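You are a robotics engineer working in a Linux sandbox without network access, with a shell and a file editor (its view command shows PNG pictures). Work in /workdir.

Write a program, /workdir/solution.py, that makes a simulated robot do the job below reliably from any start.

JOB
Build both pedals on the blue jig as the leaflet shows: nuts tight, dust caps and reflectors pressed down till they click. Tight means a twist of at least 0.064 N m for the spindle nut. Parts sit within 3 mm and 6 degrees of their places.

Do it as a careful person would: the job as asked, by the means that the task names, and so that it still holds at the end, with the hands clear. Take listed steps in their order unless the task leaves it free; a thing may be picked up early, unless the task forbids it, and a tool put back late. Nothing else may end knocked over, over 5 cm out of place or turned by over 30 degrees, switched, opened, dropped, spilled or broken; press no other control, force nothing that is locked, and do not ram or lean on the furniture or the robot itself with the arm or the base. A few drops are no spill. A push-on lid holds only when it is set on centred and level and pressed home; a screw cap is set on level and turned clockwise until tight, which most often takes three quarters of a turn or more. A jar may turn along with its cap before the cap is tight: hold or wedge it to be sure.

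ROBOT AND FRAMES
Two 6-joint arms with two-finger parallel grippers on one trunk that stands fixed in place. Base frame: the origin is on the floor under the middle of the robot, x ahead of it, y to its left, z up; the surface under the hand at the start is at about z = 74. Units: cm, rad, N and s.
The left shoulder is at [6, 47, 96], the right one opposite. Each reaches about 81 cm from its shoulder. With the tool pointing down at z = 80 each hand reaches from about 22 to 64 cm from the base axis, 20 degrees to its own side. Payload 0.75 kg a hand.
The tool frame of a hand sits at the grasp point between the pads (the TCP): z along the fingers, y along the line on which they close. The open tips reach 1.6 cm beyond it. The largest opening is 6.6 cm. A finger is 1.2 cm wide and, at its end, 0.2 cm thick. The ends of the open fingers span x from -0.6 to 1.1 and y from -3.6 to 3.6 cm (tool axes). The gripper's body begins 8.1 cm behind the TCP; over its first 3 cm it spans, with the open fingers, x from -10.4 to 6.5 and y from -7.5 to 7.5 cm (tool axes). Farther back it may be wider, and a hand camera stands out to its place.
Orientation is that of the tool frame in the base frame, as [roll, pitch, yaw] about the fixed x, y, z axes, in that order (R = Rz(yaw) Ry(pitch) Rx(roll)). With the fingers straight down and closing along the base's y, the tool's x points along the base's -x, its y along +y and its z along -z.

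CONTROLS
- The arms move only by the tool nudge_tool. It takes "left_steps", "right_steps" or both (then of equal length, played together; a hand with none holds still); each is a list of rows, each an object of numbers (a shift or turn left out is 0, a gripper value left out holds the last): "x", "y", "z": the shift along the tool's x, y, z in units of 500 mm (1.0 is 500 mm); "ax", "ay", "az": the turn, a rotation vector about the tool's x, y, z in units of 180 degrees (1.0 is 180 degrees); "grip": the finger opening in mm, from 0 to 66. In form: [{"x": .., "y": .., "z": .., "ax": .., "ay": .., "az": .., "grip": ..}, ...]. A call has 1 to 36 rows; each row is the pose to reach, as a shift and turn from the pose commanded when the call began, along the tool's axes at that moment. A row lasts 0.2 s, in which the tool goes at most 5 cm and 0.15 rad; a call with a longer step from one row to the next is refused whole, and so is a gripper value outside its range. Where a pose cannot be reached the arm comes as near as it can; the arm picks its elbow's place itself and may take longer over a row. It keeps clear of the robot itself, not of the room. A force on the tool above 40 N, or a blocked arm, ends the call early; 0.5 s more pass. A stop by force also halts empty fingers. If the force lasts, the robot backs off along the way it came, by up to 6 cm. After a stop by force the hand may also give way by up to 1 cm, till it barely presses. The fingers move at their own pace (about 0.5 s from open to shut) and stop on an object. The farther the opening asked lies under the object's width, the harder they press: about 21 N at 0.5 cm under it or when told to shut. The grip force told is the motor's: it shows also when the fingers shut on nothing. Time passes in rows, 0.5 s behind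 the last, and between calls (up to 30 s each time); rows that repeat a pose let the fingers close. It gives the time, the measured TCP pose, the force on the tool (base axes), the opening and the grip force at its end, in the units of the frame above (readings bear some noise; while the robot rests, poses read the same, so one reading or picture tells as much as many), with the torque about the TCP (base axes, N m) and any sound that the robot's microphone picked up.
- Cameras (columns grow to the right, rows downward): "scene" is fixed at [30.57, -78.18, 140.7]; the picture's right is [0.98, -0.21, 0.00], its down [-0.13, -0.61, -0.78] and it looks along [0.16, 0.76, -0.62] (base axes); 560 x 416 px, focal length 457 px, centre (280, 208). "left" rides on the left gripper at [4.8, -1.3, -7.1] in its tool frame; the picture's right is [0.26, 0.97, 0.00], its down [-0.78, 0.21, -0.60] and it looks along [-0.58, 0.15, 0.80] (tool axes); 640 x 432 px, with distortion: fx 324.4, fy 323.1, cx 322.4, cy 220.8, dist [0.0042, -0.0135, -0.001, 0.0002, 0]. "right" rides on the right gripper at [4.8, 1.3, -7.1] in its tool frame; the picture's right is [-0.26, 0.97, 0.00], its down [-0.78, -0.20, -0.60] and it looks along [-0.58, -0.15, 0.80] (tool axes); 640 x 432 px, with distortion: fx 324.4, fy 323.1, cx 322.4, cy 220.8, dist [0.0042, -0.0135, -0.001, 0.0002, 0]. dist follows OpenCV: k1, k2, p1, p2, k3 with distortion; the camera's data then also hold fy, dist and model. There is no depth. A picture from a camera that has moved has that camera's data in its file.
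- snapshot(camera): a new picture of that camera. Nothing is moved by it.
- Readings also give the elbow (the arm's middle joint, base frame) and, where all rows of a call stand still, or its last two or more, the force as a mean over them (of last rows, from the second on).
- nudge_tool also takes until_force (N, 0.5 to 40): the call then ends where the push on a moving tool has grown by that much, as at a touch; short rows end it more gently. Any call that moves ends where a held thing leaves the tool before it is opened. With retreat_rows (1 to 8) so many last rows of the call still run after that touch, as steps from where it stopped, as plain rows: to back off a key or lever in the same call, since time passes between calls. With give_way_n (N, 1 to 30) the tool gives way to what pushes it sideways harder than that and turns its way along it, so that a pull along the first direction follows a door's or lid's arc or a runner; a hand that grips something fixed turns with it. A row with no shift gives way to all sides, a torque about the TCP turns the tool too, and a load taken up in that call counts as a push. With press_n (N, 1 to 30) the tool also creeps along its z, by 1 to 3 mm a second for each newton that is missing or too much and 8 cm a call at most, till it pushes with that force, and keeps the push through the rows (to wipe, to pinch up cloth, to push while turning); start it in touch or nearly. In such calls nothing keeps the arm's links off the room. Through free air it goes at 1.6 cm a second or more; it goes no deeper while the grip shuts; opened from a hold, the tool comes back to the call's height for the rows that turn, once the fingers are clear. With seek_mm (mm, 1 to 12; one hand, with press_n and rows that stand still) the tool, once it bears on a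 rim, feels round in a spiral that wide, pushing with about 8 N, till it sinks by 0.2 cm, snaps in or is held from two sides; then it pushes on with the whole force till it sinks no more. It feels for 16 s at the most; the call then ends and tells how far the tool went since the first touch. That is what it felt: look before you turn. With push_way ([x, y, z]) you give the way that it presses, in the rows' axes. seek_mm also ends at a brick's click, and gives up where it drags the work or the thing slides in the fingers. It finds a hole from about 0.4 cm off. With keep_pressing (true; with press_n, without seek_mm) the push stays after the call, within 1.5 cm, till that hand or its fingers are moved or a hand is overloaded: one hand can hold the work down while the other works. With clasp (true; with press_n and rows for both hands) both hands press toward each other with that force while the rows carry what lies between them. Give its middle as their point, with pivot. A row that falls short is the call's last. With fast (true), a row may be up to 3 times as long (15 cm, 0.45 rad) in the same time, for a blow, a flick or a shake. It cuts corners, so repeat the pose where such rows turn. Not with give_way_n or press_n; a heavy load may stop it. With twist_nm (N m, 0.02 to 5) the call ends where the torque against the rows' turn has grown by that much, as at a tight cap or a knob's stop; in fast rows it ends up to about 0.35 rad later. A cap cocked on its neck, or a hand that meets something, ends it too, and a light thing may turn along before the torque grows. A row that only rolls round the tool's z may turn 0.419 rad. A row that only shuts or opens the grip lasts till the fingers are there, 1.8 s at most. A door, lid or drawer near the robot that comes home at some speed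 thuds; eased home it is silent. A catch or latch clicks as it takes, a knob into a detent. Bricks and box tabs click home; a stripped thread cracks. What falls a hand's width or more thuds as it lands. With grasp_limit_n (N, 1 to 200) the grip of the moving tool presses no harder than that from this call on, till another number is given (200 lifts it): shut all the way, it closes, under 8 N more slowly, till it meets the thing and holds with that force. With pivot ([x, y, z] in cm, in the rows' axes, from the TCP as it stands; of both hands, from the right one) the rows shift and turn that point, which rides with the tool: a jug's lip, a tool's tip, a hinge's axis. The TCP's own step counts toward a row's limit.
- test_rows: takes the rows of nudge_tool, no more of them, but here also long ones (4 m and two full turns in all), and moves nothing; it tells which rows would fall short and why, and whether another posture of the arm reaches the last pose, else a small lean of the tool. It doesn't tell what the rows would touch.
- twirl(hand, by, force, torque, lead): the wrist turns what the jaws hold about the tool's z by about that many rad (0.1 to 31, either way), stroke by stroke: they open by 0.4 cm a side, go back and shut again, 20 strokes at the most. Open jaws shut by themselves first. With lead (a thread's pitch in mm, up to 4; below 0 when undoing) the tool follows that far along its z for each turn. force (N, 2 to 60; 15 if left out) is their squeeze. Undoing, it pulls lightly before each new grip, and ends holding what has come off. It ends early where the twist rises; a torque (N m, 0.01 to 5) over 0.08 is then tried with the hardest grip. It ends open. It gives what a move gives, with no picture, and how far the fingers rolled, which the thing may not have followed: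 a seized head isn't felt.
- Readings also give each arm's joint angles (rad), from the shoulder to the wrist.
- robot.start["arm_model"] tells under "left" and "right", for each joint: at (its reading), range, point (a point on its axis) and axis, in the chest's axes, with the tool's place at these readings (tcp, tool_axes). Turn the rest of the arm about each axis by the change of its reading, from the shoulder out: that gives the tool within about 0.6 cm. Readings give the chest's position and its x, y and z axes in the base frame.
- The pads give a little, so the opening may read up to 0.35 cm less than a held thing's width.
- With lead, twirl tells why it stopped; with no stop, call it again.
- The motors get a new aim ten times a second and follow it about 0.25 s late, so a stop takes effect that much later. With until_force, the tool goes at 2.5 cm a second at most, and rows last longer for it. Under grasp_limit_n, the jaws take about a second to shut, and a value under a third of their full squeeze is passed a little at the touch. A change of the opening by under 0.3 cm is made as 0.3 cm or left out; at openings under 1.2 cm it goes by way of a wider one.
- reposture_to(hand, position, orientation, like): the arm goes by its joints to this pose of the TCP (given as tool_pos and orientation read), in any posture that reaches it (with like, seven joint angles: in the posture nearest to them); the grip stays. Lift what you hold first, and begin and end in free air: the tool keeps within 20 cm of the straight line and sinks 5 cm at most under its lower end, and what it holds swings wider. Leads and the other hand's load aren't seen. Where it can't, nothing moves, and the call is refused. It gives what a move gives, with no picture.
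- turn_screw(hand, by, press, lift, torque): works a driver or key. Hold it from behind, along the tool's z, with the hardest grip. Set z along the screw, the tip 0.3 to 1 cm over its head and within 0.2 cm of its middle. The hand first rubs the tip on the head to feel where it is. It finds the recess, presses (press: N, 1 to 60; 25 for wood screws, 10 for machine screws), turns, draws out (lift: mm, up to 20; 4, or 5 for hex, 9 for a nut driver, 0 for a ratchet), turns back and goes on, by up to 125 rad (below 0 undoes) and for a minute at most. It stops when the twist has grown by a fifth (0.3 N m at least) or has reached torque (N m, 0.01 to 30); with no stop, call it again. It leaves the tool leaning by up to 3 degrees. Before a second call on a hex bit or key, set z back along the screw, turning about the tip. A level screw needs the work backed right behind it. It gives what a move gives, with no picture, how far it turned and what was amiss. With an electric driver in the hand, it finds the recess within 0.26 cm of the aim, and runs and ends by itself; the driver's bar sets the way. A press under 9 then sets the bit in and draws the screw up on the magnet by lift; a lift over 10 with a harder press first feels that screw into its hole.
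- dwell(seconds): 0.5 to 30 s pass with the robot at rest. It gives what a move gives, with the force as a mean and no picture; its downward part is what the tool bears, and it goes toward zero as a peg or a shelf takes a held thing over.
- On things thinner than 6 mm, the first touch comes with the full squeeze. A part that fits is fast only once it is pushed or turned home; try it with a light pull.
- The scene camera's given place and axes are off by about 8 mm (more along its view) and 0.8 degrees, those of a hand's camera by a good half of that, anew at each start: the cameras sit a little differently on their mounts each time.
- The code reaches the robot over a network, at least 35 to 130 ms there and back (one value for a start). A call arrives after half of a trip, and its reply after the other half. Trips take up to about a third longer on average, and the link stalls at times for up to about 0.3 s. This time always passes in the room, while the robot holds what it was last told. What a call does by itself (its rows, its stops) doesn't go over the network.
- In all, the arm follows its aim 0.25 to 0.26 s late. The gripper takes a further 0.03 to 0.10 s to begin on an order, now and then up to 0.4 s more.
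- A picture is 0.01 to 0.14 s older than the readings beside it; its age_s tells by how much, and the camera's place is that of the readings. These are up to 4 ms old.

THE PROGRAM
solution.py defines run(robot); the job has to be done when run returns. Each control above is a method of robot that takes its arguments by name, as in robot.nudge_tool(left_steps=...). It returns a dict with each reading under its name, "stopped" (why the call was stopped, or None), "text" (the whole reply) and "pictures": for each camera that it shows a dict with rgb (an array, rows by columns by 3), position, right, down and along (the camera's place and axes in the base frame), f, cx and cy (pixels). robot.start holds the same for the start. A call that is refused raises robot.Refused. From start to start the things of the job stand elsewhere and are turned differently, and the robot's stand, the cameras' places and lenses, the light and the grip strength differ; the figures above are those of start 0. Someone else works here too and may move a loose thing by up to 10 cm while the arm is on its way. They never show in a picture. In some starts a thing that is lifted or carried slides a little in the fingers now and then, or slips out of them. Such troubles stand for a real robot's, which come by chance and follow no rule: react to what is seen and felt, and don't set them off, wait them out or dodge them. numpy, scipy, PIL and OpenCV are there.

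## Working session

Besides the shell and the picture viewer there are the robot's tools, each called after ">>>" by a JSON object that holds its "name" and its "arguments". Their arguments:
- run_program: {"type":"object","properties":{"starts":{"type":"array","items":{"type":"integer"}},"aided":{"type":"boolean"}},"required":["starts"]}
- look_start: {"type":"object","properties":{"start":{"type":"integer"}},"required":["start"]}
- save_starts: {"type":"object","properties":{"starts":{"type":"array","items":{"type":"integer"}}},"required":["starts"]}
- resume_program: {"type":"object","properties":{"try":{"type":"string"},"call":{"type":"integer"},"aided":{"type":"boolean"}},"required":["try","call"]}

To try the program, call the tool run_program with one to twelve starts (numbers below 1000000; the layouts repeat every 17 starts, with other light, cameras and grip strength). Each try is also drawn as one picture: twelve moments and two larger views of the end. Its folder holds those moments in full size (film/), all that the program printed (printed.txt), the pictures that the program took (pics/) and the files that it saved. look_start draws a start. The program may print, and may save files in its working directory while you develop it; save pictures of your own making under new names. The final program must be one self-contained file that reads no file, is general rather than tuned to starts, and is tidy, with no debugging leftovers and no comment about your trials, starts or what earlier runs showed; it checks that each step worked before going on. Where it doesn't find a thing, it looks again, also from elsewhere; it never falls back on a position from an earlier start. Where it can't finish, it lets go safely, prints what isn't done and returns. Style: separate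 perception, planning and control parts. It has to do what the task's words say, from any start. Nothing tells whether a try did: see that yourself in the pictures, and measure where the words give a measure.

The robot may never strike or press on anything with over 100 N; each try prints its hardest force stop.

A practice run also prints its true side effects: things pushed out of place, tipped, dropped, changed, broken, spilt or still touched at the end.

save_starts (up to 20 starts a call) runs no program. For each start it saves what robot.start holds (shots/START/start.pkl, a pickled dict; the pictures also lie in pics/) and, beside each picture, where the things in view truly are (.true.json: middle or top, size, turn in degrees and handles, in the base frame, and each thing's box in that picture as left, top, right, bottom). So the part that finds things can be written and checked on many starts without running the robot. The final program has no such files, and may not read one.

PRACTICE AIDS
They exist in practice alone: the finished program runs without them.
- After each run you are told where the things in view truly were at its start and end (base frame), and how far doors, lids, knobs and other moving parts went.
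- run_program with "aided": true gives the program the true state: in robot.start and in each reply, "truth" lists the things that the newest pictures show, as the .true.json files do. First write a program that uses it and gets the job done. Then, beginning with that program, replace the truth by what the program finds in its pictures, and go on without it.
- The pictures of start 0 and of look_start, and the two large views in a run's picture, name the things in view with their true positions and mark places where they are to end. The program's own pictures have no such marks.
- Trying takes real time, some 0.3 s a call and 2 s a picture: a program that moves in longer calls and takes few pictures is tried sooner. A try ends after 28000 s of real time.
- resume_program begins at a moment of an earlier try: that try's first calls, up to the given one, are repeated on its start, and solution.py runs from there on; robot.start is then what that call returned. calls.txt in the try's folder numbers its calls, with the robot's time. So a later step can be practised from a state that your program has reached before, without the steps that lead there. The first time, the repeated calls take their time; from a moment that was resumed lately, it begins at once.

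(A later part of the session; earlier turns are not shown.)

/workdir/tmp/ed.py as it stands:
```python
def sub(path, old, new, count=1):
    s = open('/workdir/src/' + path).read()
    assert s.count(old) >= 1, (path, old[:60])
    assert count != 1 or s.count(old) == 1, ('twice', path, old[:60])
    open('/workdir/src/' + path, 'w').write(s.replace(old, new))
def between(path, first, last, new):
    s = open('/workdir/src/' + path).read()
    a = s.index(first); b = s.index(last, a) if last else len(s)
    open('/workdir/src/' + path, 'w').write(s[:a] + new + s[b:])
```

```bash
cd /workdir; cat src/p8_arm.py; sed -n 1,200p src/p9_skills.py
```

```text
# ======================================================================================
# Control: moving one soft arm
# ======================================================================================

class Arm:
    """Moves a hand. Every joint trails its command by its sag and friction, so the command leads it by that much."""

    STIFFNESS = np.array([60.0, 260.0, 285.0, 77.0, 120.0, 10.0])

    def __init__(self, robot, hand):
        self.robot, self.hand, self.kinematics = robot, hand, hand.kinematics
        self.command = hand.read_pose
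        self.heading = np.zeros(6)
        self.learned = {-1: np.zeros(6), 1: np.zeros(6)}
        self.reply, self.clicks = {}, 0

    def _band(self, q, heading):
        """The lead at which each joint starts to move in its heading; for a heading of 0, its sag."""
        _, points, lines = self.kinematics.forward(q)
        centres = np.array([points[2] / 2, (points[2] + points[3]) / 2, points[3] + 8 * self.kinematics.sign * lines[5]])
        shoulder = np.sum(np.cross(centres, -EZ) @ lines[1]) * 0.088
        elbow = np.sum(np.cross(centres[1:] - points[2], -EZ) @ lines[2]) * 0.088
        sag = np.array([0, -2.4 - 2.25 * shoulder, -1.6 * elbow, 0, -3.5, 0]) / 1000
        friction = np.array([3, 6.5 + abs(shoulder), 6, 0.5, 0.7, 1]) / 1000
        ahead, back = (1 + heading) / 2, (1 - heading) / 2
        return sag + heading * friction + ahead * self.learned[1] + back * self.learned[-1]

    def _send(self, commands, grip, options):
        """Plays joint commands as rows; tells whether the call ran to its end."""
        poses = [self.command]
        for q in commands:
            last, target = poses[-1], shifted(self.kinematics.forward(q)[0], self.hand.shoulder)
            count = max(1, math.ceil(steps_between(last, target, 4.8, 0.145)))
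            poses += [blend(last, target, (k + 1) / count) for k in range(count)]
        for first in range(1, len(poses), 36):
            rows = []
            for target in poses[first:first + 36]:
                local = inverse(self.command) @ target
                values = np.concatenate([local[:3, 3] / 50, turn_vector(local[:3, :3]) / math.pi])
                rows.append(dict(zip(('x', 'y', 'z', 'ax', 'ay', 'az'), map(float, values))))
                if grip is not None:
                    rows[-1]['grip'] = float(np.clip(10 * grip, 0, 66))
            self._take(self.robot.nudge_tool(**{self.hand.name + '_steps': rows}, **options), target)
            if self.reply['stopped'] or any('out of reach' in key for key in self.reply):
                self._take_up_command()
                return False
        return True

    def _take(self, reply, command):
        self.reply, self.command = reply, command
        self.clicks += any(word in str(reply.get('heard')) for word in ('snap', 'click'))
        self.hand.read(reply)

    def _take_up_command(self):
        """After a call that ended early the command is unknown, so it is set anew where the arm stands."""
        self.heading, self.command = np.zeros(6), self.hand.latest
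        q = self.hand.joints + self._band(self.hand.joints, self.heading)
        target = shifted(self.kinematics.forward(q)[0], self.hand.shoulder)
        with contextlib.suppress(self.robot.Refused):
            self._take(self.robot.reposture_to(
                hand=self.hand.name, position=target[:3, 3].tolist(), like=np.insert(q, 2, 0.0).tolist(),
                orientation=Rotation.from_matrix(target[:3, :3]).as_euler('xyz').tolist()), target)

    def follow(self, path, grip=None, rest=1, free=True, **options):
        """Takes the joints through a path of readings; in free air it learns from where they end."""
        start = previous = self.hand.joints
        commands = []
        for q in path:
            self.heading = np.where(np.abs(q - previous) > 2e-4, np.sign(q - previous), self.heading)
            commands.append(q + self._band(q, self.heading))
            previous = q
        done = self._send(commands + commands[-1:] * rest, grip, options)
        if done and free:
            miss = np.clip(previous - self.hand.joints, -0.01, 0.01) * ((self.hand.joints - start) * self.heading > 0.01)
            for way in (-1, 1):
                self.learned[way] += np.where(self.heading == way, miss * [0.1, 0.3, 0.1, 0.03, 0.05, 0.03], 0)
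        return done

    @property
    def commanded(self):
        return self.kinematics.solve(shifted(self.command, -self.hand.shoulder))

    def move(self, target, step=2.5, **options):
        return self.follow(straight(self.hand, self.hand.tool.pose, target, step), **options)

    def grip(self, opening, rows=1, **options):
        """Opens or shuts the fingers while the arm keeps its command."""
        return self._send([self.commanded] * rows, opening, options)

    def wait(self):
        self._take(self.robot.dwell(seconds=0.5), self.command)

    def edge(self, point, across, down=0.0):
        """One small step of a point of the tool, on top of the command. Waist and wrist take it across,
        since they have little friction; the whole arm takes it down."""
        q, command = self.hand.joints, self.commanded
        jacobian, shares = self.kinematics.jacobian(q, point), np.array([1, 0, 0.15, 0.4, 1, 0])
        columns = jacobian[:2] * shares
        step = columns.T @ np.linalg.solve(columns @ columns.T + np.eye(2), across) * shares
        if down:
            sink = np.linalg.solve(jacobian.T @ jacobian + 0.002 * np.eye(6), -down * jacobian[2])
            self.heading = np.sign(sink)
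            slack = (self._band(q, self.heading) - (command - q))[1] * self.heading[1]
            step += sink + np.eye(6)[1] * max(slack - 0.004, 0) * self.heading[1]
        return self._send([command + step], None, {})

    def push(self, tool, point, way, forces):
        """With the tool about at a pose, pushes a point of it one way with each of some forces in turn."""
        q = self.hand.joints_for(tool)
        torques = way @ self.kinematics.jacobian(q, point)[:3] / 100
        self.heading = np.sign(torques)
        return self._send([q + self._band(q, self.heading) + torques * force / self.STIFFNESS for force in forces], None, {})


# ======================================================================================
# Control: what one hand does with the parts
# ======================================================================================

THIN = ('seal', 'washer', 'reflector')
GUIDED = 0.5
STROKE = 48 * DEG
NUT_SQUEEZE = 20
NUT_GAPS = (1.05, 1.37)
TIGHT = 0.08


class Worker:
    """The skills of one arm. Each checks its own result and raises a Mishap where that is wrong."""

    TOUCH = 3.5
    SLIPS = (spread([0.015, 0.005, 0.015], [0.15, 0.5, 0.15]), spread([0.15, 0.02, 0.15], [1, 5, 1]),
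             spread([0.5, 0.03, 0.5], [2, 14, 2]))
    SHIFTS = (spread([0.02, 0.02, 0], [0, 0, 0.3]), spread([0.3, 0.3, 0.03], [1, 1, 5]))

    def __init__(self, robot, scene, planner, hand):
        self.scene, self.planner, self.hand, self.arm = scene, planner, hand, Arm(robot, hand)
        self.load, self.load_gap, self.parked = None, 0.0, False

    # ----- moving and looking

    def _check(self, done):
        if self.load and self.hand.gap < 0.4 * self.load_gap:
            part, self.load = self.load, None
            part.lose()
            raise Mishap(f'the {part.name} has left the fingers')
        if not done:
            raise Mishap(f'the {self.hand.name} arm was stopped')

    def move(self, target, step=2.5, **options):
        self._check(self.arm.move(target, step, **options))

    def travel(self, target, grip=None):
        self.parked = False
        path = self.planner.route(self.hand, target, max(self.hand.gap, grip or 0), self.load)
        self._check(self.arm.follow(path, grip=grip))

    def settle(self, target, point, across=0.08, height=0.08, tries=6):
        """Trims until a point of the tool is where it is at a target pose."""
        for _ in range(tries):
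            error = apply(target, point) - apply(self.hand.tool.pose, point)
            if np.hypot(*error[:2]) < across and abs(error[2]) < height:
                break
            self._check(self.arm.edge(point, 0.7 * error[:2], -0.7 * error[2] * (abs(error[2]) > height)))

    def back_off(self, way):
        """Draws the empty fingers back along themselves."""
        target = backed(self.hand.tool.pose, way)
        if self.hand.reaches(target):
            self.arm.move(target, 1.2)

    def park(self):
        if not self.parked:
            spot = np.array([31, 53 * self.hand.side, 103])
            options = [pose(spot, tool_axes(0.25 * self.hand.side, 0.25) @ rz(roll * DEG)) for roll in range(0, 360, 20)]
            self.travel(min(filter(self.hand.reaches, options),
                            key=lambda tool: abs(self.hand.joints_for(tool)[5] - 0.8 * self.hand.joints[5])))
            self.parked = True

    def look(self, skip=None, spun=None):
        """Takes a picture, and fits to it the load, a body that may have spun, and the fixed things."""
        view = self.scene.view(self.hand)
        if self.load:
            grip = pose(apply(self.load.pose, self.load.grasp.point), self.hand.tool.pose[:3, :3])
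            view.track(self.load, self.SLIPS, grip)
        if spun:
            self.scene.follow_spin(view, spun)
        self.scene.anchor(view, [skip, spun])
        return view

    # ----- taking and putting down

    def inspect(self, part, grasp):
        """Goes near a part and finds out exactly how it stands."""
        self.travel(self.planner.grasp_pose(part.pose, grasp, 1), grasp.opening)
        view = self.look(part)
        self.scene.check_loose(view, part)
        if part.parent:
            self._sight(part, view)
        elif not self.scene.spot(part, [view], part.centre, 18):
            raise Mishap(f'the {part.name} is no longer there')

    def _sight(self, part, view):
        """Fits a part that is about to be taken; it is gone if neither its edges nor its colours show."""
        support = view.track(part, self.SHIFTS, pose(part.centre), 0.4)
        if support < 0.4 and view.count > 12 and (support < 0.15 or view.presence(part) < 0.85):
            part.lose()
            raise Mishap(f'the {part.name} is no longer there')

    def pick(self, part, grasp):
        def target(share=0.0):
            return self.planner.grasp_pose(part.pose, grasp, share)

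        pad = apply(inverse(grasp.tool), grasp.point)
        self.travel(target(0.6), grasp.opening)
        try:
            self._sight(part, self.look(part))
            self.move(target(0.3), 1.2)
            self._sight(part, self.look(part))
            self.move(raised(target(0.04), 0.25), 0.8)
            self.settle(raised(target(), 0.25), pad, 0.12, 0.2, 3)
            self._sight(part, self.look(part))
            self.settle(raised(target(), -0.15 * (part.parent is None and part.name in THIN)), pad)
            self.arm.grip(0, 2, grasp_limit_n=GRIP_LIMITS.get(part.name, 200))
            if not max(0.12, grasp.width - 0.36) < self.hand.gap < grasp.width + 0.3:
                self.arm.grip(grasp.opening)
                part.loosen(self.SHIFTS[1], pose(part.centre))
                raise Mishap(f'the fingers missed the {part.name}')
        except Mishap:
            self.arm.move(target(0.6), 1.2)
            raise
        self._take_up(part, grasp)
        self.move(raised(self.hand.tool.pose, LIFT), 0.6)
        self.look()

    def _take_up(self, part, grasp):
        """From now on the part rides with the tool, centred and squared by the pads."""
        tool, tray = self.hand.tool, part.parent
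        part.attach(tool)
        part.local = part.local @ pose(grasp.point, rz(grasp.skew)) @ pose(-grasp.point)
        part.loosen(spread([0.05, 0.15, 0.05], 1.5 + abs(grasp.skew) / DEG / 4), pose(apply(part.pose, grasp.point), tool.pose[:3, :3]))
        local, rows = part.seen_from(tool)
        self.scene.belief.observe([(rows[:3] - skew(local[:3, :3] @ grasp.point) @ rows[3:])[1], -(skew(local[:3, 2]) @ rows[3:])[1]],
                                  [-apply(local, grasp.point)[1], -local[1, 2]], np.array([0.02, DEG]))
        part.state, part.holder, part.grasp = 'held', self.hand, grasp
        self.load, self.load_gap = part, self.hand.gap
        if tray:
            tray.loosen(spread([0.08, 0.08, 0], [0, 0, 0.3]))

    def _let_go(self):
        part, self.load = self.load, None
        self.arm.grip(max(part.grasp.width + 1.0, 1.6))
        part.holder = None
        return part

    def set_down(self, goal):
        """Puts the load on the table."""
        def target(height):
            tool = goal @ inverse(self.load.local)
            return raised(tool, height + max(0, TABLE - apply(tool, PAD)[:, 2].min()))

        self.travel(target(LIFT))
        self.look()
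        self.move(target(0.5), 0.6)
        self.settle(target(0.4), self.load.local[:3, 3], 0.3, 0.15, 3)
        for height in (0.0, -0.25, -0.5):
            self.move(target(height), 0.3, free=False)
            if self.hand.force[2] > self.TOUCH:
                break
        self.move(target(0), 0.3, free=False)
        part = self._let_go()
        part.reset(None, goal, self.SHIFTS[1])
        part.state = 'free'
        self.back_off(STAND_OFF)
        if not self.scene.spot(part, [self.look(part)], part.centre, 18):
            raise Mishap(f'the {part.name} did not stay where it was put')

    # ----- fitting

    def _offset(self, place):
        """How far the load lies beside the way into its place, and the height of its foot there. What counts is
        the point that meets the rim or, once the place guides the load, the point that the fingers hold."""
        local = inverse(place.base.pose) @ self.load.pose
        depth = place.fit.entry - local[2, 3]
        along = self.load.grasp.point[2] if depth > GUIDED else max(depth, 0)
        beside = (apply(local, along * EZ) - place.local(0)[:3, 3]) * [1, 1, 0]
        return place.base.pose[:3, :3] @ beside, local[2, 3]

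    def _feel(self, place, rise=0.0):
        """The offset as a picture shows it while the load may be moving the pedal, and how far that is lifted."""
        place.pedal.rock(0 if place.kind == 'spindle' else 1.2, rise)
        self.look(spun=place.pedal.body)
        found = *self._offset(place), place.pedal.sway.local[2, 3]
        place.pedal.rock(0)
        return found

    def _caught(self, place, target):
        """Whether the nut has caught its thread: lifted a little, it then takes the spindle along."""
        for aim in (0.35, 0.55, 0.75):
            self.move(target(place.fit.entry + aim), 0.6, free=False)
            if self._offset(place)[1] > place.fit.entry + 0.25:
                break
        _, height, rise = self._feel(place, 0.3)
        return rise > max(0.2, height - place.fit.entry + 0.25)

    def _sink(self, place, target, aim):
        """Lowers the load until it is deep enough to let go, or bears on something."""
        fit, stride = place.fit, 0.9
        while aim > fit.release - 0.8:
            aim = max(aim - stride, fit.release) if aim > fit.release else aim - 0.25
            self.move(target(aim), 0.3 if stride < 1 else 0.4, free=False, rest=0)
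            height = self._offset(place)[1]
            if height < fit.release + 0.15 or (self.hand.force[2] > self.TOUCH and height - aim > 0.25) or height - aim > 1:
                return
            stride = 0.3 if height - aim > 0.25 or height > fit.entry - 0.3 else 1.2
```

```bash
cd /workdir; sed -n 200,400p src/p9_skills.py; cat src/pa_job.py
```

```text
            stride = 0.3 if height - aim > 0.25 or height > fit.entry - 0.3 else 1.2

    def insert(self, place, goal):
        """Lowers the load into its place. Where it meets a rim it is lifted off, moved over and lowered again.
        The tool keeps the load upright until that is guided; from then on the load may pivot in the pads."""
        def target(height):
            upright, held = place.pose(height, yaw + twist), self.load.grasp.point
            axes = (upright @ inverse(self.load.local if hold is None else hold))[:3, :3]
            return pose(apply(upright, held) + lead - axes @ apply(self.load.local, held), axes)

        fit, yaw, clicks = place.fit, place.yaw_of(goal), self.arm.clicks
        hold, lead, twist, stalls = None, np.zeros(3), 0.0, 0
        self.travel(target(fit.entry + 1.6))
        self.look(spun=place.pedal.body)
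        height = fit.entry
        self.move(target(height + 0.9), 0.6)
        self.look()
        for hop in range(18):
            self.move(target(height + 0.4), 0.6, free=False, rest=0)
            if hop == 0:
                lead -= 0.7 * self._feel(place)[0]
            before = self.load.local if hold is None else hold
            self._sink(place, target, height + 0.4)
            beside, height, _ = self._feel(place)
            place.clicked = place.kind in SNAPS and self.arm.clicks > clicks
            deep = height < fit.deep + 0.025 * hop * (place.kind in SNAPS)
            inside = place.clicked or deep and np.linalg.norm(beside) < fit.snug * (1 + hop / 8)
            if self._caught(place, target) if place.kind == 'nut' and not (inside and hop > 8) else inside:
                break
            lead = np.clip(lead - 0.5 * beside, -0.6, 0.6)
            hold = before if height < fit.entry - GUIDED else None
            if place.kind == 'spindle' and hold is not None and np.linalg.norm(beside) < 0.15:
                stalls += 1
                twist = (-1) ** stalls * (stalls // 2) * 5 * DEG
        else:
            self.move(target(fit.entry + 1.6), 0.6, free=False)
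            raise Mishap(f'the {place.kind} does not go in')
        hold = before
        self.move(target(height), 0.3, free=False)
        self._leave(place, yaw)

    def _leave(self, place, yaw):
        """Lets go of the load and sees that it has come to rest in its place."""
        part = self._let_go()
        place.take(yaw)
        place.pedal.seat.loosen(spread([0.02, 0.02, 0], [0.1, 0.1, 0]))
        for way in (3.5, 3.0):
            self.back_off(way)
            if self.scene.confirms(self.look(part, place.pedal.body), part):
                return
        part.lose()
        raise Mishap(f'the {part.name} is not in its place')

    # ----- working on what is built

    def press(self, part, pedal, axes):
        """Presses a part's top with shut fingertips, ever harder, until it clicks. The push aims at the socket,
        so that it doesn't rock the spindle. Tells whether it clicked."""
        def target(height):
            return raised(pad_pose(apply(part.pose, part.shape.points[:, 2].max() * EZ), axes, 0.02), height)

        tip, clicks = pad_point(axes, 0.02), self.arm.clicks
        self.travel(target(2))
        self.arm.grip(0, grasp_limit_n=200)
        self.look(spun=pedal.body)
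        self.move(target(0.6), 0.6)
        self.look(spun=pedal.body)
        lead = (apply(target(0), tip) - apply(self.hand.tool.pose, tip)) * [0.7, 0.7, 0]
        way = unit(pedal.seat.position - apply(target(0), tip))
        for force in (3, *range(16, SNAPS[part.name].force + 1, 8)):
            ramp = [*np.linspace(0, force, 2 + force // 5), force, force, force / 2, 2] if force > 3 else [-2, 0, 2, 3]
            done = self.arm.push(shifted(target(0), lead), tip, way, ramp)
            if self.arm.clicks > clicks or not done:
                break
            beside = (apply(self.hand.tool.pose, tip) - apply(target(0), tip)) * [1, 1, 0]
            if np.linalg.norm(beside) > 0.25:
                lead -= 0.7 * beside
                self.move(shifted(target(0.4), lead), 0.6, free=False)
        self.move(target(2), 0.8)
        return self.arm.clicks > clicks

    def sweep(self, body, by, end, axes):
        """Pushes the body round on its spindle by an angle."""
        def target(angle):
            return push_pose(body.pose, angle, np.sign(by), end, axes)

        start = -RUN_UP * np.sign(by)
        self.travel(raised(target(start), 3))
        self.arm.grip(0, grasp_limit_n=200)
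        before = body.local
        self.look(spun=body)
        by -= turn_vector(body.local[:3, :3] @ before[:3, :3].T)[2]
        self.move(target(start), 0.8)
        self.settle(target(start), FINGER_TIP * EZ, 0.3, 0.15, 3)
        angles = np.linspace(start, by, 2 + int(abs(by - start) / (4 * DEG)))
        last = target(by + start / 3)
        self._check(self.arm.follow([self.hand.joints_for(target(angle)) for angle in angles[1:]], free=False))
        body.local = body.local @ pose(axes=rz(by))
        self.move(raised(last, 3), 0.8)
        self.look(spun=body)

    def _twist(self, idle):
        """How much harder than in idle strokes the fingers twist; a high reading is repeated, as one alone is noisy."""
        if len(idle) < 5:
            return 0.0
        readings = [self.hand.torque[2] - np.median(idle)]
        while len(readings) < 5 and np.mean(readings) > TIGHT / 2:
            self.arm.wait()
            readings.append(self.hand.torque[2] - np.median(idle))
        return np.mean(readings)

    def _stroke(self, target, step, idle):
        """Grips the nut and turns it on in steps, small ones once it resists; tells whether it got tight."""
        done, turned = self.arm.grip(0, grasp_limit_n=NUT_SQUEEZE), 0.0
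        while self.hand.gap > NUT_GAPS[0]:
            self._check(done)
            twist = self._twist(idle)
            resists = twist > TIGHT / 2
            if twist < TIGHT and turned >= STROKE + 12 * DEG * resists:
                idle += [] if resists else [self.hand.torque[2]]
                break
            ahead = turned + 6 * DEG if resists else min(turned + step, STROKE)
            angles = np.linspace(turned, ahead, 2 + int((ahead - turned) / (8.1 * DEG)))[1:]
            done = self.arm.follow([self.hand.joints_for(raised(target(angle), -0.15)) for angle in angles], free=False, rest=0)
            if twist >= TIGHT and turned > 0:
                return True
            turned = ahead
        return False

    def tighten(self, nut, pedal, axes, idle):
        """Runs the nut down in strokes until the fingers twist it hard enough; idle gathers the twist of free strokes.
        The fingers grip lower after sliding off the nut, and higher while their gap is that of the washer under it."""
        def target(turned):
            middle = max(nut.local[2, 3] + 0.3, NUT_HOME + 0.5) + lift
            return pad_pose(apply(pedal.sway.pose, middle * EZ), rz(-turned) @ axes, 0.4)

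        lift, wide, missed = 0.0, 0, 0
        self.travel(backed(target(0), 4), 2.3)
        self.look(spun=pedal.body)
        self.move(backed(target(0), 1.5), 1.2)
        for stroke in range(70):
            if stroke % 4 == 0 or missed:
                nut.loosen(spread([0, 0, 0.03], [0, 0, 15]))
                view = self.look(spun=pedal.body)
                if missed > 2 and not self.scene.confirms(view, nut):
                    nut.lose()
                    raise Mishap('the nut has come off')
            self.move(target(0), 2.9)
            self.settle(target(0), pad_point(axes, 0.4), 0.15, 0.1, 4)
            near = nut.local[2, 3] < NUT_HOME + 0.14
            try:
                tight, gap = self._stroke(target, STROKE / 4 if near else STROKE, idle), self.hand.gap
            finally:
                self.arm.grip(2.3)
            if tight:
                return
            wide, missed = (wide + 1) * (gap > NUT_GAPS[1]), (missed + 1) * (gap < NUT_GAPS[0])
            lift = np.clip(lift + 0.05 * (wide > 3) - 0.08 * (missed > 0), -0.3, 0.2)
            if not missed:
                closing = (inverse(pedal.sway.pose) @ self.hand.tool.pose)[:2, 1]
                nut.local = pose(max(nut.local[2, 3] - NUT_PITCH / 6, NUT_HOME) * EZ, rz(math.atan2(*closing[::-1])))
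        raise Mishap('the nut does not get tight')

# ======================================================================================
# The job
# ======================================================================================

class Job:
    """Takes the leaflet's steps in their order, each on both pedals."""

    STEPS = ('spindle', 'seal', 'inner bearing', 'body', 'outer bearing', 'washer', 'nut', 'cap', 'reflector')
    LOOKOUTS = ((42, 45), (41, 24), (40, 4), (61, 4), (62, 25), (62, 46))
    IN_LINE = math.pi / 2

    def __init__(self, robot):
        self.robot, self.scene = robot, Scene(robot)
        self.planner = Planner(self.scene)
        self.workers = {hand: Worker(robot, self.scene, self.planner, hand) for hand in self.scene.hands}
        self.places, self.crooked, self.searches = [], [], collections.Counter()

    def use(self, hand):
        """The worker of a hand, with the other hand out of its way."""
        for worker in self.workers.values():
            if worker.hand is not hand:
                worker.park()
        return self.workers[hand]

    def attempt(self, action, *arguments):
        """Tries an action until it works, a few times at most; tells whether it did."""
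        for _ in range(6):
            try:
                action(*arguments)
                return True
            except (Mishap, self.robot.Refused) as mishap:
                print(f'Mishap: {mishap}.')
        return False

    # ----- finding things

    def view_of(self, point, distance, sight=-EZ, hands=None, spun=None):
        hand, tool = self.planner.vantage(point, distance, sight, hands)
        worker = self.use(hand)
        worker.travel(tool, None if worker.load else 6.6)
        return worker.look(spun=spun) if self.scene.fixed else self.scene.view(hand)

    def next_sight(self, subject):
        """A line of sight from above; each look for the same subject comes from elsewhere."""
        count = self.searches[subject]
        self.searches[subject] += 1
        return -EZ + 0.5 * (count % 4 > 0) * rz(1.9 * count) @ EX

    def survey(self):
        """Views of the whole table."""
        sight, views = self.next_sight('table'), []
        for hand, (x, y) in itertools.product(self.scene.hands, self.LOOKOUTS):
            with contextlib.suppress(Mishap):
                views.append(self.view_of(np.array([x, y * hand.side, TABLE]), 32, sight, [hand]))
        return views

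    def explore(self):
        """Finds everything, and gives each pedal the parts on its own side."""
        scene = self.scene
        scene.fixed = []
        views = self.survey()
        with scene.recalling():
            if not scene.lay_out(views):
                raise Mishap('the jig and the trays were not found')
            for part in scene.parts:
                if part.state == 'lost':
                    scene.spot(part, views)
        for part in scene.parts:
            if part.state == 'lost':
                with contextlib.suppress(Mishap):
                    self.find(part, False)
        for kind in self.STEPS:
            parts = sorted((part for part in scene.parts if part.name == kind), key=lambda part: -part.position[1])
            wanted = itertools.product(scene.pedals.values(), (1, -1) if kind == 'reflector' else (0,))
            self.places += [Place(pedal, kind, part, end) for (pedal, end), part in zip(wanted, parts)]

    def find(self, part, nearby=True):
        """Looks for a lost part where it was last, and then everywhere."""
        last = np.array([*part.centre[:2], TABLE])
        for _ in range(3 * nearby):
            with contextlib.suppress(Mishap):
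                if self.scene.spot(part, [self.view_of(last, 23, self.next_sight(part))], last, 25):
                    return
        views = self.survey()
        with self.scene.recalling():
            found = self.scene.spot(part, views)
        if not found:
            raise Mishap(f'the {part.name} was not found')

    def sits(self, place):
        """Looks whether a part that was lost over its place has got into it."""
        part, last, seat = place.part, place.part.pose, place.pose(place.fit.seat)
        if np.linalg.norm((part.centre - seat[:3, 3])[:2]) < 3:
            for across in (-0.4, 0.4):
                sight = np.array([1.8 if place.fit.lean > 0 else 0.4, across, -1])
                with contextlib.suppress(Mishap):
                    view = self.view_of(apply(seat, part.shape.middle), 11 + part.shape.radius, sight, spun=place.pedal.body)
                    place.take(place.yaw_of(last))
                    if self.scene.confirms(view.recall(self.scene.things), part):
                        return True
                    part.reset(None, last, spread(0, 0))
                    part.lose()
        return False

    # ----- the steps

    def build(self, place):
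        """Brings a part to its place and does what makes it stay there."""
        part, pedal = place.part, place.pedal
        for _ in range(8):
            if part.state != 'built':
                self.bring(place)
        if part.state != 'built':
            raise Mishap(f'the {part.name} does not get to its place')
        if place.kind == 'body':
            pedal.body = part
            self.turn(pedal, self.IN_LINE, math.pi, 10 * DEG)
        elif place.kind == 'nut':
            self.tighten(place)
        elif place.kind in SNAPS and not place.clicked:
            self.press(place)
        place.done = True

    def leg(self, place, detour=None):
        """The next leg of a part's way. A loose part that allows no grasp may have been seen wrongly."""
        leg = self.planner.plan(place, detour)
        if leg.hand is None:
            if place.part.parent is None:
                place.part.lose()
            raise Mishap(f'no grasp takes the {place.kind} to its place')
        return leg

    def bring(self, place, detour=None):
        """Takes a part one leg nearer to its place."""
        part = place.part
        if part.state != 'held':
            for lost in self.scene.parts:
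                if lost.state == 'lost' and lost is not part and lost.position.any():
                    with contextlib.suppress(Mishap):
                        self.find(lost)
            if part.state == 'lost':
                if self.sits(place):
                    return
                self.find(part, part.position.any())
            self.make_way(place)
            leg = self.leg(place, detour)
            self.use(leg.hand).inspect(part, leg.grasp)
            leg = self.leg(place, detour)
            self.use(leg.hand).pick(part, leg.grasp)
        leg = self.leg(place, detour)
        if leg.final:
            self.use(leg.hand).insert(place, leg.target)
        else:
            self.use(leg.hand).set_down(leg.target)

    def bring_forward(self, place):
        """Moves a loose part to a handier spot, if by its turn the pedals would bar the way to it."""
        earlier = [one for one in self.places[:self.places.index(place)] if not one.done]
        with self.scene.imagining([(one.part, one.base, one.local(one.fit.seat, self.IN_LINE)) for one in earlier]):
            later = self.planner.plan(place).cost
        if later > self.planner.REGRASP and later > self.planner.plan(place, True).cost + 2:
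            self.bring(place, True)

    def make_way(self, place):
        """Turns a body on its spindle, if it is in the way of a part or holds a channel out of reach."""
        detour = False if place.end else None
        best = (self.planner.plan(place, detour).cost, None, 0)
        pedals = [place.pedal] if place.end else self.scene.pedals.values()
        for pedal, by in itertools.product(pedals, sorted(np.arange(-165, 181, 15) * DEG, key=abs)[1:]):
            if pedal.body and best[0] > (5 if place.end else 30) + abs(by) and (place.end or abs(by) < 1.6):
                with self.scene.imagining([(pedal.body, pedal.sway, pedal.body.local @ pose(axes=rz(by)))]):
                    option = self.planner.plan(place, detour).cost + 3 + abs(by), pedal, by
                best = min(best, option, key=lambda one: one[0])
        _, pedal, by = best
        if pedal:
            self.turn(pedal, pedal.yaw + by, 2 * math.pi, 7 * DEG)

    def turn(self, pedal, yaw, period, tolerance):
        """Pushes a body round until it has a yaw; each push goes farther by what the last one that way fell short."""
        short = {1: 0.0, -1: 0.0}
        for _ in range(10):
            before = pedal.yaw
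            by = wrap(yaw - before, period)
            if abs(by) < tolerance:
                return
            way = int(np.sign(by))
            by = by / math.ceil(abs(by) / (65 * DEG)) + way * short[way]
            hand, end, axes = self.planner.sweep(pedal.body, by)
            self.use(hand).sweep(pedal.body, by, end, axes)
            short[way] = np.clip(way * wrap(before + by - pedal.yaw), -4 * DEG, 10 * DEG)
        raise Mishap('the body does not turn as it should')

    def tighten(self, place):
        """Screws a nut tight. All tries hold the tool the same way, so that their twists compare."""
        pedal = place.pedal
        place.wrench = place.wrench or (*self.planner.fingertips(
            apply(pedal.sway.pose, (NUT_HOME + 0.6) * EZ), 0.3, 2.3, (0, -STROKE / 2, -STROKE), skip=[place.part]), [])
        hand, axes, idle = place.wrench
        try:
            self.use(hand).tighten(place.part, pedal, axes, idle)
        finally:
            self.workers[hand].back_off(4)
        with contextlib.suppress(Mishap):
            self.view_of(pedal.body.centre, 20, hands=[hand], spun=pedal.body)

    def press(self, place):
        """Presses a cap or a reflector home."""
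        part, pedal = place.part, place.pedal
        length = math.atan2(part.pose[1, 1], part.pose[0, 1])
        hand, axes = self.planner.fingertips(apply(part.pose, (part.shape.points[:, 2].max() + 0.4) * EZ), 0.02, 0, (0,),
                                             lambda azimuth: abs(place.end) * (wrap(azimuth - length, math.pi) / 0.4) ** 2, [part])
        place.clicked = self.use(hand).press(part, pedal, axes) or self.is_home(place)
        if not place.clicked:
            raise Mishap(f'the {part.name} does not click')
        place.take(place.yaw_of(part.pose))

    def is_home(self, place):
        """Looks from the side whether a part is as deep as it goes, since a click may go unheard."""
        part = place.part
        part.loosen(spread([0, 0, 0.25], 0))
        self.view_of(apply(part.pose, part.shape.points[:, 2].max() * EZ), 13, 1.8 * EX - EZ, spun=place.pedal.body)
        return part.local[2, 3] < SNAPS[place.kind].home + 0.12

    def straighten(self, pedal):
        """Sees that a body is in line with the jig."""
        self.view_of(pedal.body.centre, 20, spun=pedal.body)
        self.turn(pedal, self.IN_LINE, math.pi, 2.5 * DEG)

    def work(self):
        for worker in self.workers.values():
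            self.attempt(worker.park)
        if not self.places and not self.attempt(self.explore):
            return
        for place in self.places:
            if place.kind in ('body', 'cap') and place.part.state == 'free' and not self.places[0].done:
                self.attempt(self.bring_forward, place)
                self.attempt(self.empty_hands)
        for k, place in enumerate(self.places):
            if not place.done and all(one.done or one.end for one in self.places[:k] if one.pedal is place.pedal):
                self.attempt(self.build, place)
                self.attempt(self.empty_hands)
        self.crooked = [pedal for pedal in self.scene.pedals.values() if pedal.body and not self.attempt(self.straighten, pedal)]

    def empty_hands(self):
        for worker in self.workers.values():
            if worker.load:
                worker.set_down(self.planner.parking(worker.load))

    def finish(self):
        """Lets go, takes the hands clear and tells what is not done."""
        self.attempt(self.empty_hands)
        for worker in self.workers.values():
            self.attempt(worker.park)
        undone = [str(place) for place in self.places if not place.done] if self.places else ['the whole job']
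        undone += ['bringing a body in line with the jig'] * len(self.crooked)
        print('Not done: ' + ', '.join(undone) + '.' if undone else 'Both pedals are built.')


def run(robot):
    job = Job(robot)
    try:
        job.work()
    finally:
        job.finish()
```

```bash
cd /workdir; cat dev/rec.py dev/drop.py dev/rerun.py dev/vs.py dev/lg.py mk.sh dev/res.sh; cat dev/ed.py
```

```text
# ---- development only ----
import pickle, time, sys, types, os, traceback
np.set_printoptions(suppress=True, precision=2, linewidth=200)
LOG = open('log.txt', 'a', buffering=1)
import builtins
def say(*a): builtins.print('#%d' % REC.count, *a, file=LOG)
def print(*a):
    say('PRINT', *a)
    if not a[0].startswith('Mishap'): builtins.print(str(a[0])[-300:] if 'Not done' not in a[0] else a[0][:90])
class Recorder:
    def __init__(s, robot, first=0): s.r, s.start, s.Refused, s.count, s.clock, s.calls = robot, robot.start, robot.Refused, first, 0, open('calls.pkl', 'wb')
    def __getattr__(s, name):
        if name.startswith('__'): raise AttributeError(name)
        def call(**kw):
            out = getattr(s.r, name)(**kw); s.count += 1; s.clock = out.get('clock', s.clock); s.last = out
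            slim = dict(out, pictures={k: {a: b for a, b in p.items() if a != 'rgb'} for k, p in out.get('pictures', {}).items()}); slim.pop('text', None)
            pickle.dump((s.count, name, kw, slim), s.calls); s.calls.flush()
            if out.get('stopped'): say('STOP', out['stopped'])
            for k in out:
                if 'hear' in k or 'reach' in k: say(k, out[k])
            return out
        return call
class _P(pickle.Pickler):
    def persistent_id(s, o):
        if isinstance(o, Recorder): return 'robot'
        if isinstance(o, type) and globals().get(o.__name__) is o and o.__name__ not in ('ConvexHull', 'Rotation'): return 'class ' + o.__name__
        for k, v in SHAPES.items():
            if o is v: return 'shape ' + k
def checkpoint(job):
    os.makedirs('ck', exist_ok=True)
    with open('ck/%d.pkl' % REC.count, 'wb') as f: _P(f).dump(job)
def restore(path, robot):
    class U(pickle.Unpickler):
        def persistent_load(s, k): return robot if k == 'robot' else globals()[k[6:]] if k.startswith('class') else SHAPES[k[6:]]
    return U(open(path, 'rb')).load()
def draw(view):
    os.makedirs('v', exist_ok=True); zero = view.belief.zero()
    cv2.imwrite('v/%d.jpg' % view.number, view.rgb[..., ::-1], [cv2.IMWRITE_JPEG_QUALITY, 96])
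    pts = [view._motion(o, zero)[0] for o in view.outlines([t for t in view.things if t.name != 'tray' or 1], zero, 4.0)]
    np.save('v/%d.npy' % view.number, np.vstack(pts).astype(np.float32) if pts else np.zeros((0, 2)))
def hook(cls, name, before=None, after=None):
    inner = cls.__dict__[name]; static = isinstance(inner, staticmethod); inner = getattr(cls, name)
    def f(*a, **k):
        if before: before(*a, **k)
        r = inner(*a, **k)
        if after: after(r, *a, **k)
        return r
    setattr(cls, name, staticmethod(f) if static else f)
def att(T): return 'az %.0f lean %.0f at %s' % (math.atan2(T[1, 2], T[0, 2]) / DEG, math.atan2(-T[2, 0], -T[2, 2]) / DEG, T[:3, 3].round(1))
def where(p): return '%s %s %s tilt %.0f yaw %.0f' % (p.name, p.state, p.centre.round(1), angle_between(p.axis, EZ) / DEG, math.atan2(p.pose[1, 0], p.pose[0, 0]) / DEG)
def instrument():
    def numbered(r, scene, hand): r.number = REC.count; r.notes = []
    hook(Scene, 'view', after=numbered)
    hook(View, 'fit', after=lambda r, v, things, *a: hasattr(v, 'notes') and v.count and v.notes.append('%s %.2f/%d' % (things[0].name[:5], r, v.count)))
    hook(View, 'track', after=lambda r, v, t, *a: say('  track %s %.2f/%d' % (t.name, r, v.count), (t.local[:3, 3], turn_vector(t.local[:3, :3]) / DEG) if t.parent and t.state == 'held' else where(t)) or (t.state != 'held' and draw(v)))
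    hook(Worker, 'look', after=lambda v, w, *a, **k: (say('  look', w.hand.name, *v.notes), draw(v)))
    hook(Scene, 'spot', after=lambda r, s, p, views, *a: (say('spot', r, where(p), views[-1].notes[-1:]), [draw(v.recall(s.things)) for v in views]))
    hook(Job, 'leg', after=lambda l, s, place, detour=None: l.hand is None or say('plan %.1f' % l.cost, l.hand.name, 'final' if l.final else 'REST', 'pt', l.grasp.point, 'skew %.0f way %s' % (l.grasp.skew / DEG, l.grasp.ways[0]), att(place.part.pose @ l.grasp.tool), '->', att(l.target @ l.grasp.tool)))
    hook(Worker, '_feel', after=lambda r, w, place, *a: say(' feel', r[0][:2] * 10, 'h %.2f up %.2f' % r[1:], 'F', w.hand.force))
    hook(Worker, '_sink', after=lambda r, w, place, *a: say(' sunk to %.2f' % w._offset(place)[1], 'F', w.hand.force))
    hook(Worker, 'settle', after=lambda r, w, T, pt, *a: say('  settled', (apply(w.hand.tool.pose, pt) - apply(T, pt)) * 10, 'F', w.hand.force))
    hook(Arm, 'grip', after=lambda r, a, o, *x, **k: say('  grip', o, 'gap', a.hand.gap, 'N', a.hand.squeeze, 'Fz', a.hand.force[2], 'tz', a.hand.torque[2]))
    hook(Arm, 'push', after=lambda r, a, T, pt, way, fs: say(' push', max(fs), r, (apply(a.hand.tool.pose, pt) - apply(T, pt)) * 10, 'F', a.hand.force, 'gap', a.hand.gap))
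    hook(Worker, '_twist', after=lambda r, w, idle: say('  twist %.3f' % r, 'gap', w.hand.gap, 'Fz', w.hand.force[2], 'z %.2f' % w.hand.latest[2, 3]))
    hook(Worker, '_stroke', after=lambda r, w, t, step, idle: say(' stroke', 'tight' if r else 'free' if w.hand.gap > 1.05 else 'lost', 'from %.0f' % (step / DEG), 'n', len(idle)))
    hook(Job, 'bring_forward', before=lambda j, place: say('== FORWARD', place))
    for n in ('inspect', 'pick', 'insert', 'set_down', 'press', 'sweep', 'tighten'): hook(Worker, n, before=lambda w, *a, n=n: say(n.upper(), w.hand.name))
    hook(Worker, 'sweep', after=lambda r, w, body, by, *a: say('swept by %.0f' % (by / DEG), where(body)))
    hook(Job, 'find', before=lambda j, p, *a: say('FIND', where(p)))
    hook(Job, 'build', before=lambda j, place: (say('== BUILD', place, 't=%.0f cpu=%.0f' % (REC.clock, time.process_time())), checkpoint(j)))
    hook(Job, 'explore', after=lambda r, j: (say('jig', j.scene.jig.position, 'leaflet', j.scene.leaflet.position), checkpoint(j)))
    def mishap(s, *a): Exception.__init__(s, *a); say('MISHAP', *a)
    Mishap.__init__ = mishap
class Halt(Exception): pass
def run(robot):
    global REC
    REC = Recorder(robot); instrument(); path = globals().get('RESUME')
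    if path: REC.count = int(os.path.basename(path)[:-4])
    job = restore(path, REC) if path else Job(REC)
    if 'prepare' in globals(): prepare(job)
    try: job.work()
    except Halt: pass
    except Exception: say(traceback.format_exc()); print(traceback.format_exc()[-600:])
    say('END t=%.0f cpu=%.0f' % (REC.clock, time.process_time())); checkpoint(job); job.finish()
def prepare(job):
    """practice of the recovery: one pedal, each part let go once on its way, no tightening"""
    seed = int(abs(job.robot.start['left_tool_pos'][0] * 1e4 + job.robot.start['pictures']['left']['f'] * 1e3)); rng = np.random.default_rng(seed); side = 1 if seed % 2 else -1
    dropped = set()
    def one_side(r, j): j.places = [p for p in j.places if p.pedal.side == side]
    hook(Job, 'explore', after=one_side)
    Job.tighten = lambda j, place: None
    inner = Worker.insert
    def insert(w, place, goal):
        if place.part not in dropped and place.end != -1:
            dropped.add(place.part); part = place.part
            path = w.planner.route(w.hand, place.pose(place.fit.entry + 1.6, place.yaw_of(goal)) @ inverse(part.local), w.hand.gap, part)
            k = int(rng.integers(1, max(2, len(path) - 2)))
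            w.arm.follow(path[:k]); w.arm.follow(path[k:k + 2], grip=part.grasp.width + 1); w.arm.grip(0)
            say('DROP', where(part), k, len(path)); w._check(False)
        inner(w, place, goal)
    Worker.insert = insert
    def stop(*a):
        if REC.clock > 1500: raise Halt
    hook(Job, 'build', before=stop); hook(Job, 'find', before=stop)
"""re.py RUN_startK ck last extra.py [-src]: replays a run from a checkpoint up to a call, with extra code; -src takes the present source"""
import sys, os, glob, pickle, copy, cv2
RUN = '/workdir/runs/' + sys.argv[1]; EXTRA = open(sys.argv[4]).read(); os.makedirs('/workdir/tmp/re', exist_ok=True); os.chdir('/workdir/tmp/re')
if os.path.exists('log.txt'): os.remove('log.txt')
exec(compile(''.join(open(f).read() for f in sorted(glob.glob('/workdir/src/p*.py')) + ['/workdir/dev/rec.py']) if '-src' in sys.argv else open(RUN + '/solution.py').read(), 'solution.py', 'exec'))
calls = {}; f = open(RUN + '/calls.pkl', 'rb')
while True:
    try: c = pickle.load(f); calls[c[0]] = c
    except EOFError: break
pngs = sorted((p for p in glob.glob(RUN + '/pics/*.png') if not os.path.basename(p).startswith('000')), key=lambda p: int(os.path.basename(p).split('_')[0]))
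shots = dict(zip([n for n, c in calls.items() if c[1] == 'snapshot'], pngs))
class Refused(Exception): pass
class Replay:
    Refused, start = Refused, None
    def __getattr__(s, name):
        if name.startswith('__'): raise AttributeError(name)
        def call(**kw):
            n = REC.count + 1
            if n not in calls or n > int(sys.argv[3]): raise Halt
            if calls[n][1] != name:
                if name == 'reposture_to': raise Refused
                builtins.print('diverged at', n, name, calls[n][1]); raise Halt
            r = copy.deepcopy(calls[n][3])
            for p in r['pictures'].values(): p['rgb'] = cv2.imread(shots[n])[..., ::-1].copy()
            return r
        return call
first = max(k for k in (int(os.path.basename(p)[:-4]) for p in glob.glob(RUN + '/ck/*.pkl')) if k <= int(sys.argv[2]))
REC = Recorder(Replay(), first); job = restore(f'{RUN}/ck/{first}.pkl', REC)
checkpoint = lambda *a: None
instrument(); P = builtins.print
exec(EXTRA)
try: job.work()
except Halt: pass
"""vs.py RUN cols scale [S/][r]N[:x,y,w,h] ...   (S/ switches to another start; 'r' = no overlay; N snaps to the nearest earlier picture)"""
import sys, cv2, numpy as np, glob, os
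if os.path.exists('/workdir/tmp/a.png'): os.remove('/workdir/tmp/a.png')
run = sorted(glob.glob(f'/workdir/runs/{sys.argv[1]}' + ('' if 'start' in sys.argv[1] else '*')))[-1]; cols, sc = int(sys.argv[2]), float(sys.argv[3]); ims = []; crop = None
for a in sys.argv[4:]:
    if '/' in a: s, a = a.split('/'); run = run.split('_start')[0] + '_start' + s
    n, *c = a.split(':'); crop = list(map(int, c[0].split(','))) if c and c[0] else None if c else crop
    k = max(int(os.path.basename(f)[:-4]) for f in glob.glob(run + '/v/*.npy') if int(os.path.basename(f)[:-4]) <= int(n.lstrip('r')))
    im = cv2.imread(f"{run}/v/{k}.jpg"); im = ((im / 255.) ** .72 * 255).astype(np.uint8); x, y, w, h = crop or (0, 0, 640, 432)
    im = cv2.resize(im[y:y + h, x:x + w], None, fx=sc, fy=sc, interpolation=cv2.INTER_CUBIC if sc > 1 else cv2.INTER_AREA)
    if n[0] != 'r':
        for p in np.load(f'{run}/v/{k}.npy'): cv2.circle(im, tuple((((p - [x, y] + .5) * sc - .5) * 16).clip(-9e4, 9e4).astype(int).tolist()), 10 if sc > 1 else 6, (0, 255, 255), -1, cv2.LINE_AA, 4)
    cv2.putText(im, str(k), (3, 13), 0, .45, (0, 0, 255), 1, 16); ims.append(im)
h, w = max(i.shape[0] for i in ims), max(i.shape[1] for i in ims)
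W = np.zeros((h * ((len(ims) + cols - 1) // cols), w * cols, 3), np.uint8)
for j, im in enumerate(ims): W[j // cols * h:j // cols * h + im.shape[0], j % cols * w:j % cols * w + im.shape[1]] = im
cv2.imwrite('/workdir/tmp/a.png', W)
"""lg.py RUN [from to] [-v]: the log, without looks unless -v"""
import sys, glob, re
a = [x for x in sys.argv[1:] if x[0] != '-']; run = sorted(glob.glob(f'/workdir/runs/{a[0]}' + ('' if 'start' in a[0] else '*')))[-1]
lo, hi = (int(a[1]), int(a[2])) if len(a) > 2 else (0, 1e9); lastplan = None
for l in open(run + '/log.txt'):
    m = re.match(r'#(\d+) (.*)', l)
    if not m: print(l.rstrip()[:150]); continue
    n, t = int(m[1]), m[2]
    if not lo <= n <= hi or t.startswith('PRINT Mishap'): continue
    if '-v' not in sys.argv and t.startswith(('  look', '  track', '  settled', ' sunk', 'INSPECT', 'PICK', 'INSERT')): continue
    if '-s' in sys.argv and t.startswith(('  ', ' feel', 'plan', 'spot T', ' push', 'heard', 'SWEEP', 'PRESS', 'TIGHTEN')): continue
    if t.startswith('plan'):
        k = re.sub(r'plan [\d.]+| at \[[^]]*\]', '', t)
        if k == lastplan: continue
        lastplan = k
    t = re.sub(r'array\(|\)', '', t); t = re.sub(r'\[ +', '[', re.sub(r'(?<=\S)  +', ' ', t)); print(n, t[:170])
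#!/bin/bash
cd /workdir; cat src/p*.py dev/rec.py "$@" > solution.py; python -c "import ast;ast.parse(open('solution.py').read())"
#!/bin/bash
# res.sh RUN CALL [files]: build a solution that resumes from a checkpoint
d=$(ls -d /workdir/runs/$1* | tail -1); [ -f $d/ck/$2.pkl ] || echo "NO CHECKPOINT"; echo "RESUME='$d/ck/$2.pkl'" > /workdir/tmp/resume.py; shift; shift; /workdir/mk.sh /workdir/tmp/resume.py "$@"
def sub(path, old, new, count=1):
    s = open('/workdir/src/' + path.removesuffix('.py') + '.py').read()
    assert s.count(old) >= 1, (path, old[:60])
    assert count != 1 or s.count(old) == 1, ('twice', path, old[:60])
    open('/workdir/src/' + path.removesuffix('.py') + '.py', 'w').write(s.replace(old, new))
def between(path, first, last, new):
    s = open('/workdir/src/' + path.removesuffix('.py') + '.py').read()
    a = s.index(first); b = s.index(last, a) if last else len(s)
    open('/workdir/src/' + path.removesuffix('.py') + '.py', 'w').write(s[:a] + new + s[b:])
```

```bash
cd /workdir; cat dev/stop_on.py; ./mk.sh dev/stop_on.py; grep -E "MISHAP|STOP" runs/041_start110/log.txt | head -5; python dev/lg.py 041_start110 0 140 -s | head -30
```

```text
def prepare(job):
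    seen = []
    inner = Mishap.__init__
    def m(s, *a):
        inner(s, *a); seen.append(a)
    Mishap.__init__ = m
    def stop(*a):
        if len(seen) >= globals().get('MAX_MISHAPS', 8): raise Halt
    hook(Job, 'build', before=stop)
#272 STOP stopped in row 11 (left hand): the held thing left the tool; the commanded pose is now the measured one
#273 MISHAP the body has left the fingers
#818 STOP stopped in row 2 (right hand): the held thing left the tool; the commanded pose is now the measured one
#819 MISHAP the right arm was stopped
#1464 STOP stopped in row 1 (right hand): the held thing left the tool; the commanded pose is now the measured one
27 jig [53.41 -8.84 74. ] leaflet [77.6 -17.95 74. ]
27 == FORWARD the left pedal's body
27 == FORWARD the right pedal's body
27 == FORWARD the left pedal's cap
27 == FORWARD the right pedal's cap
27 == BUILD the left pedal's spindle t=38 cpu=67
56 == BUILD the right pedal's spindle t=96 cpu=77
91 == BUILD the left pedal's seal t=151 cpu=86
137 == BUILD the right pedal's seal t=221 cpu=94
```

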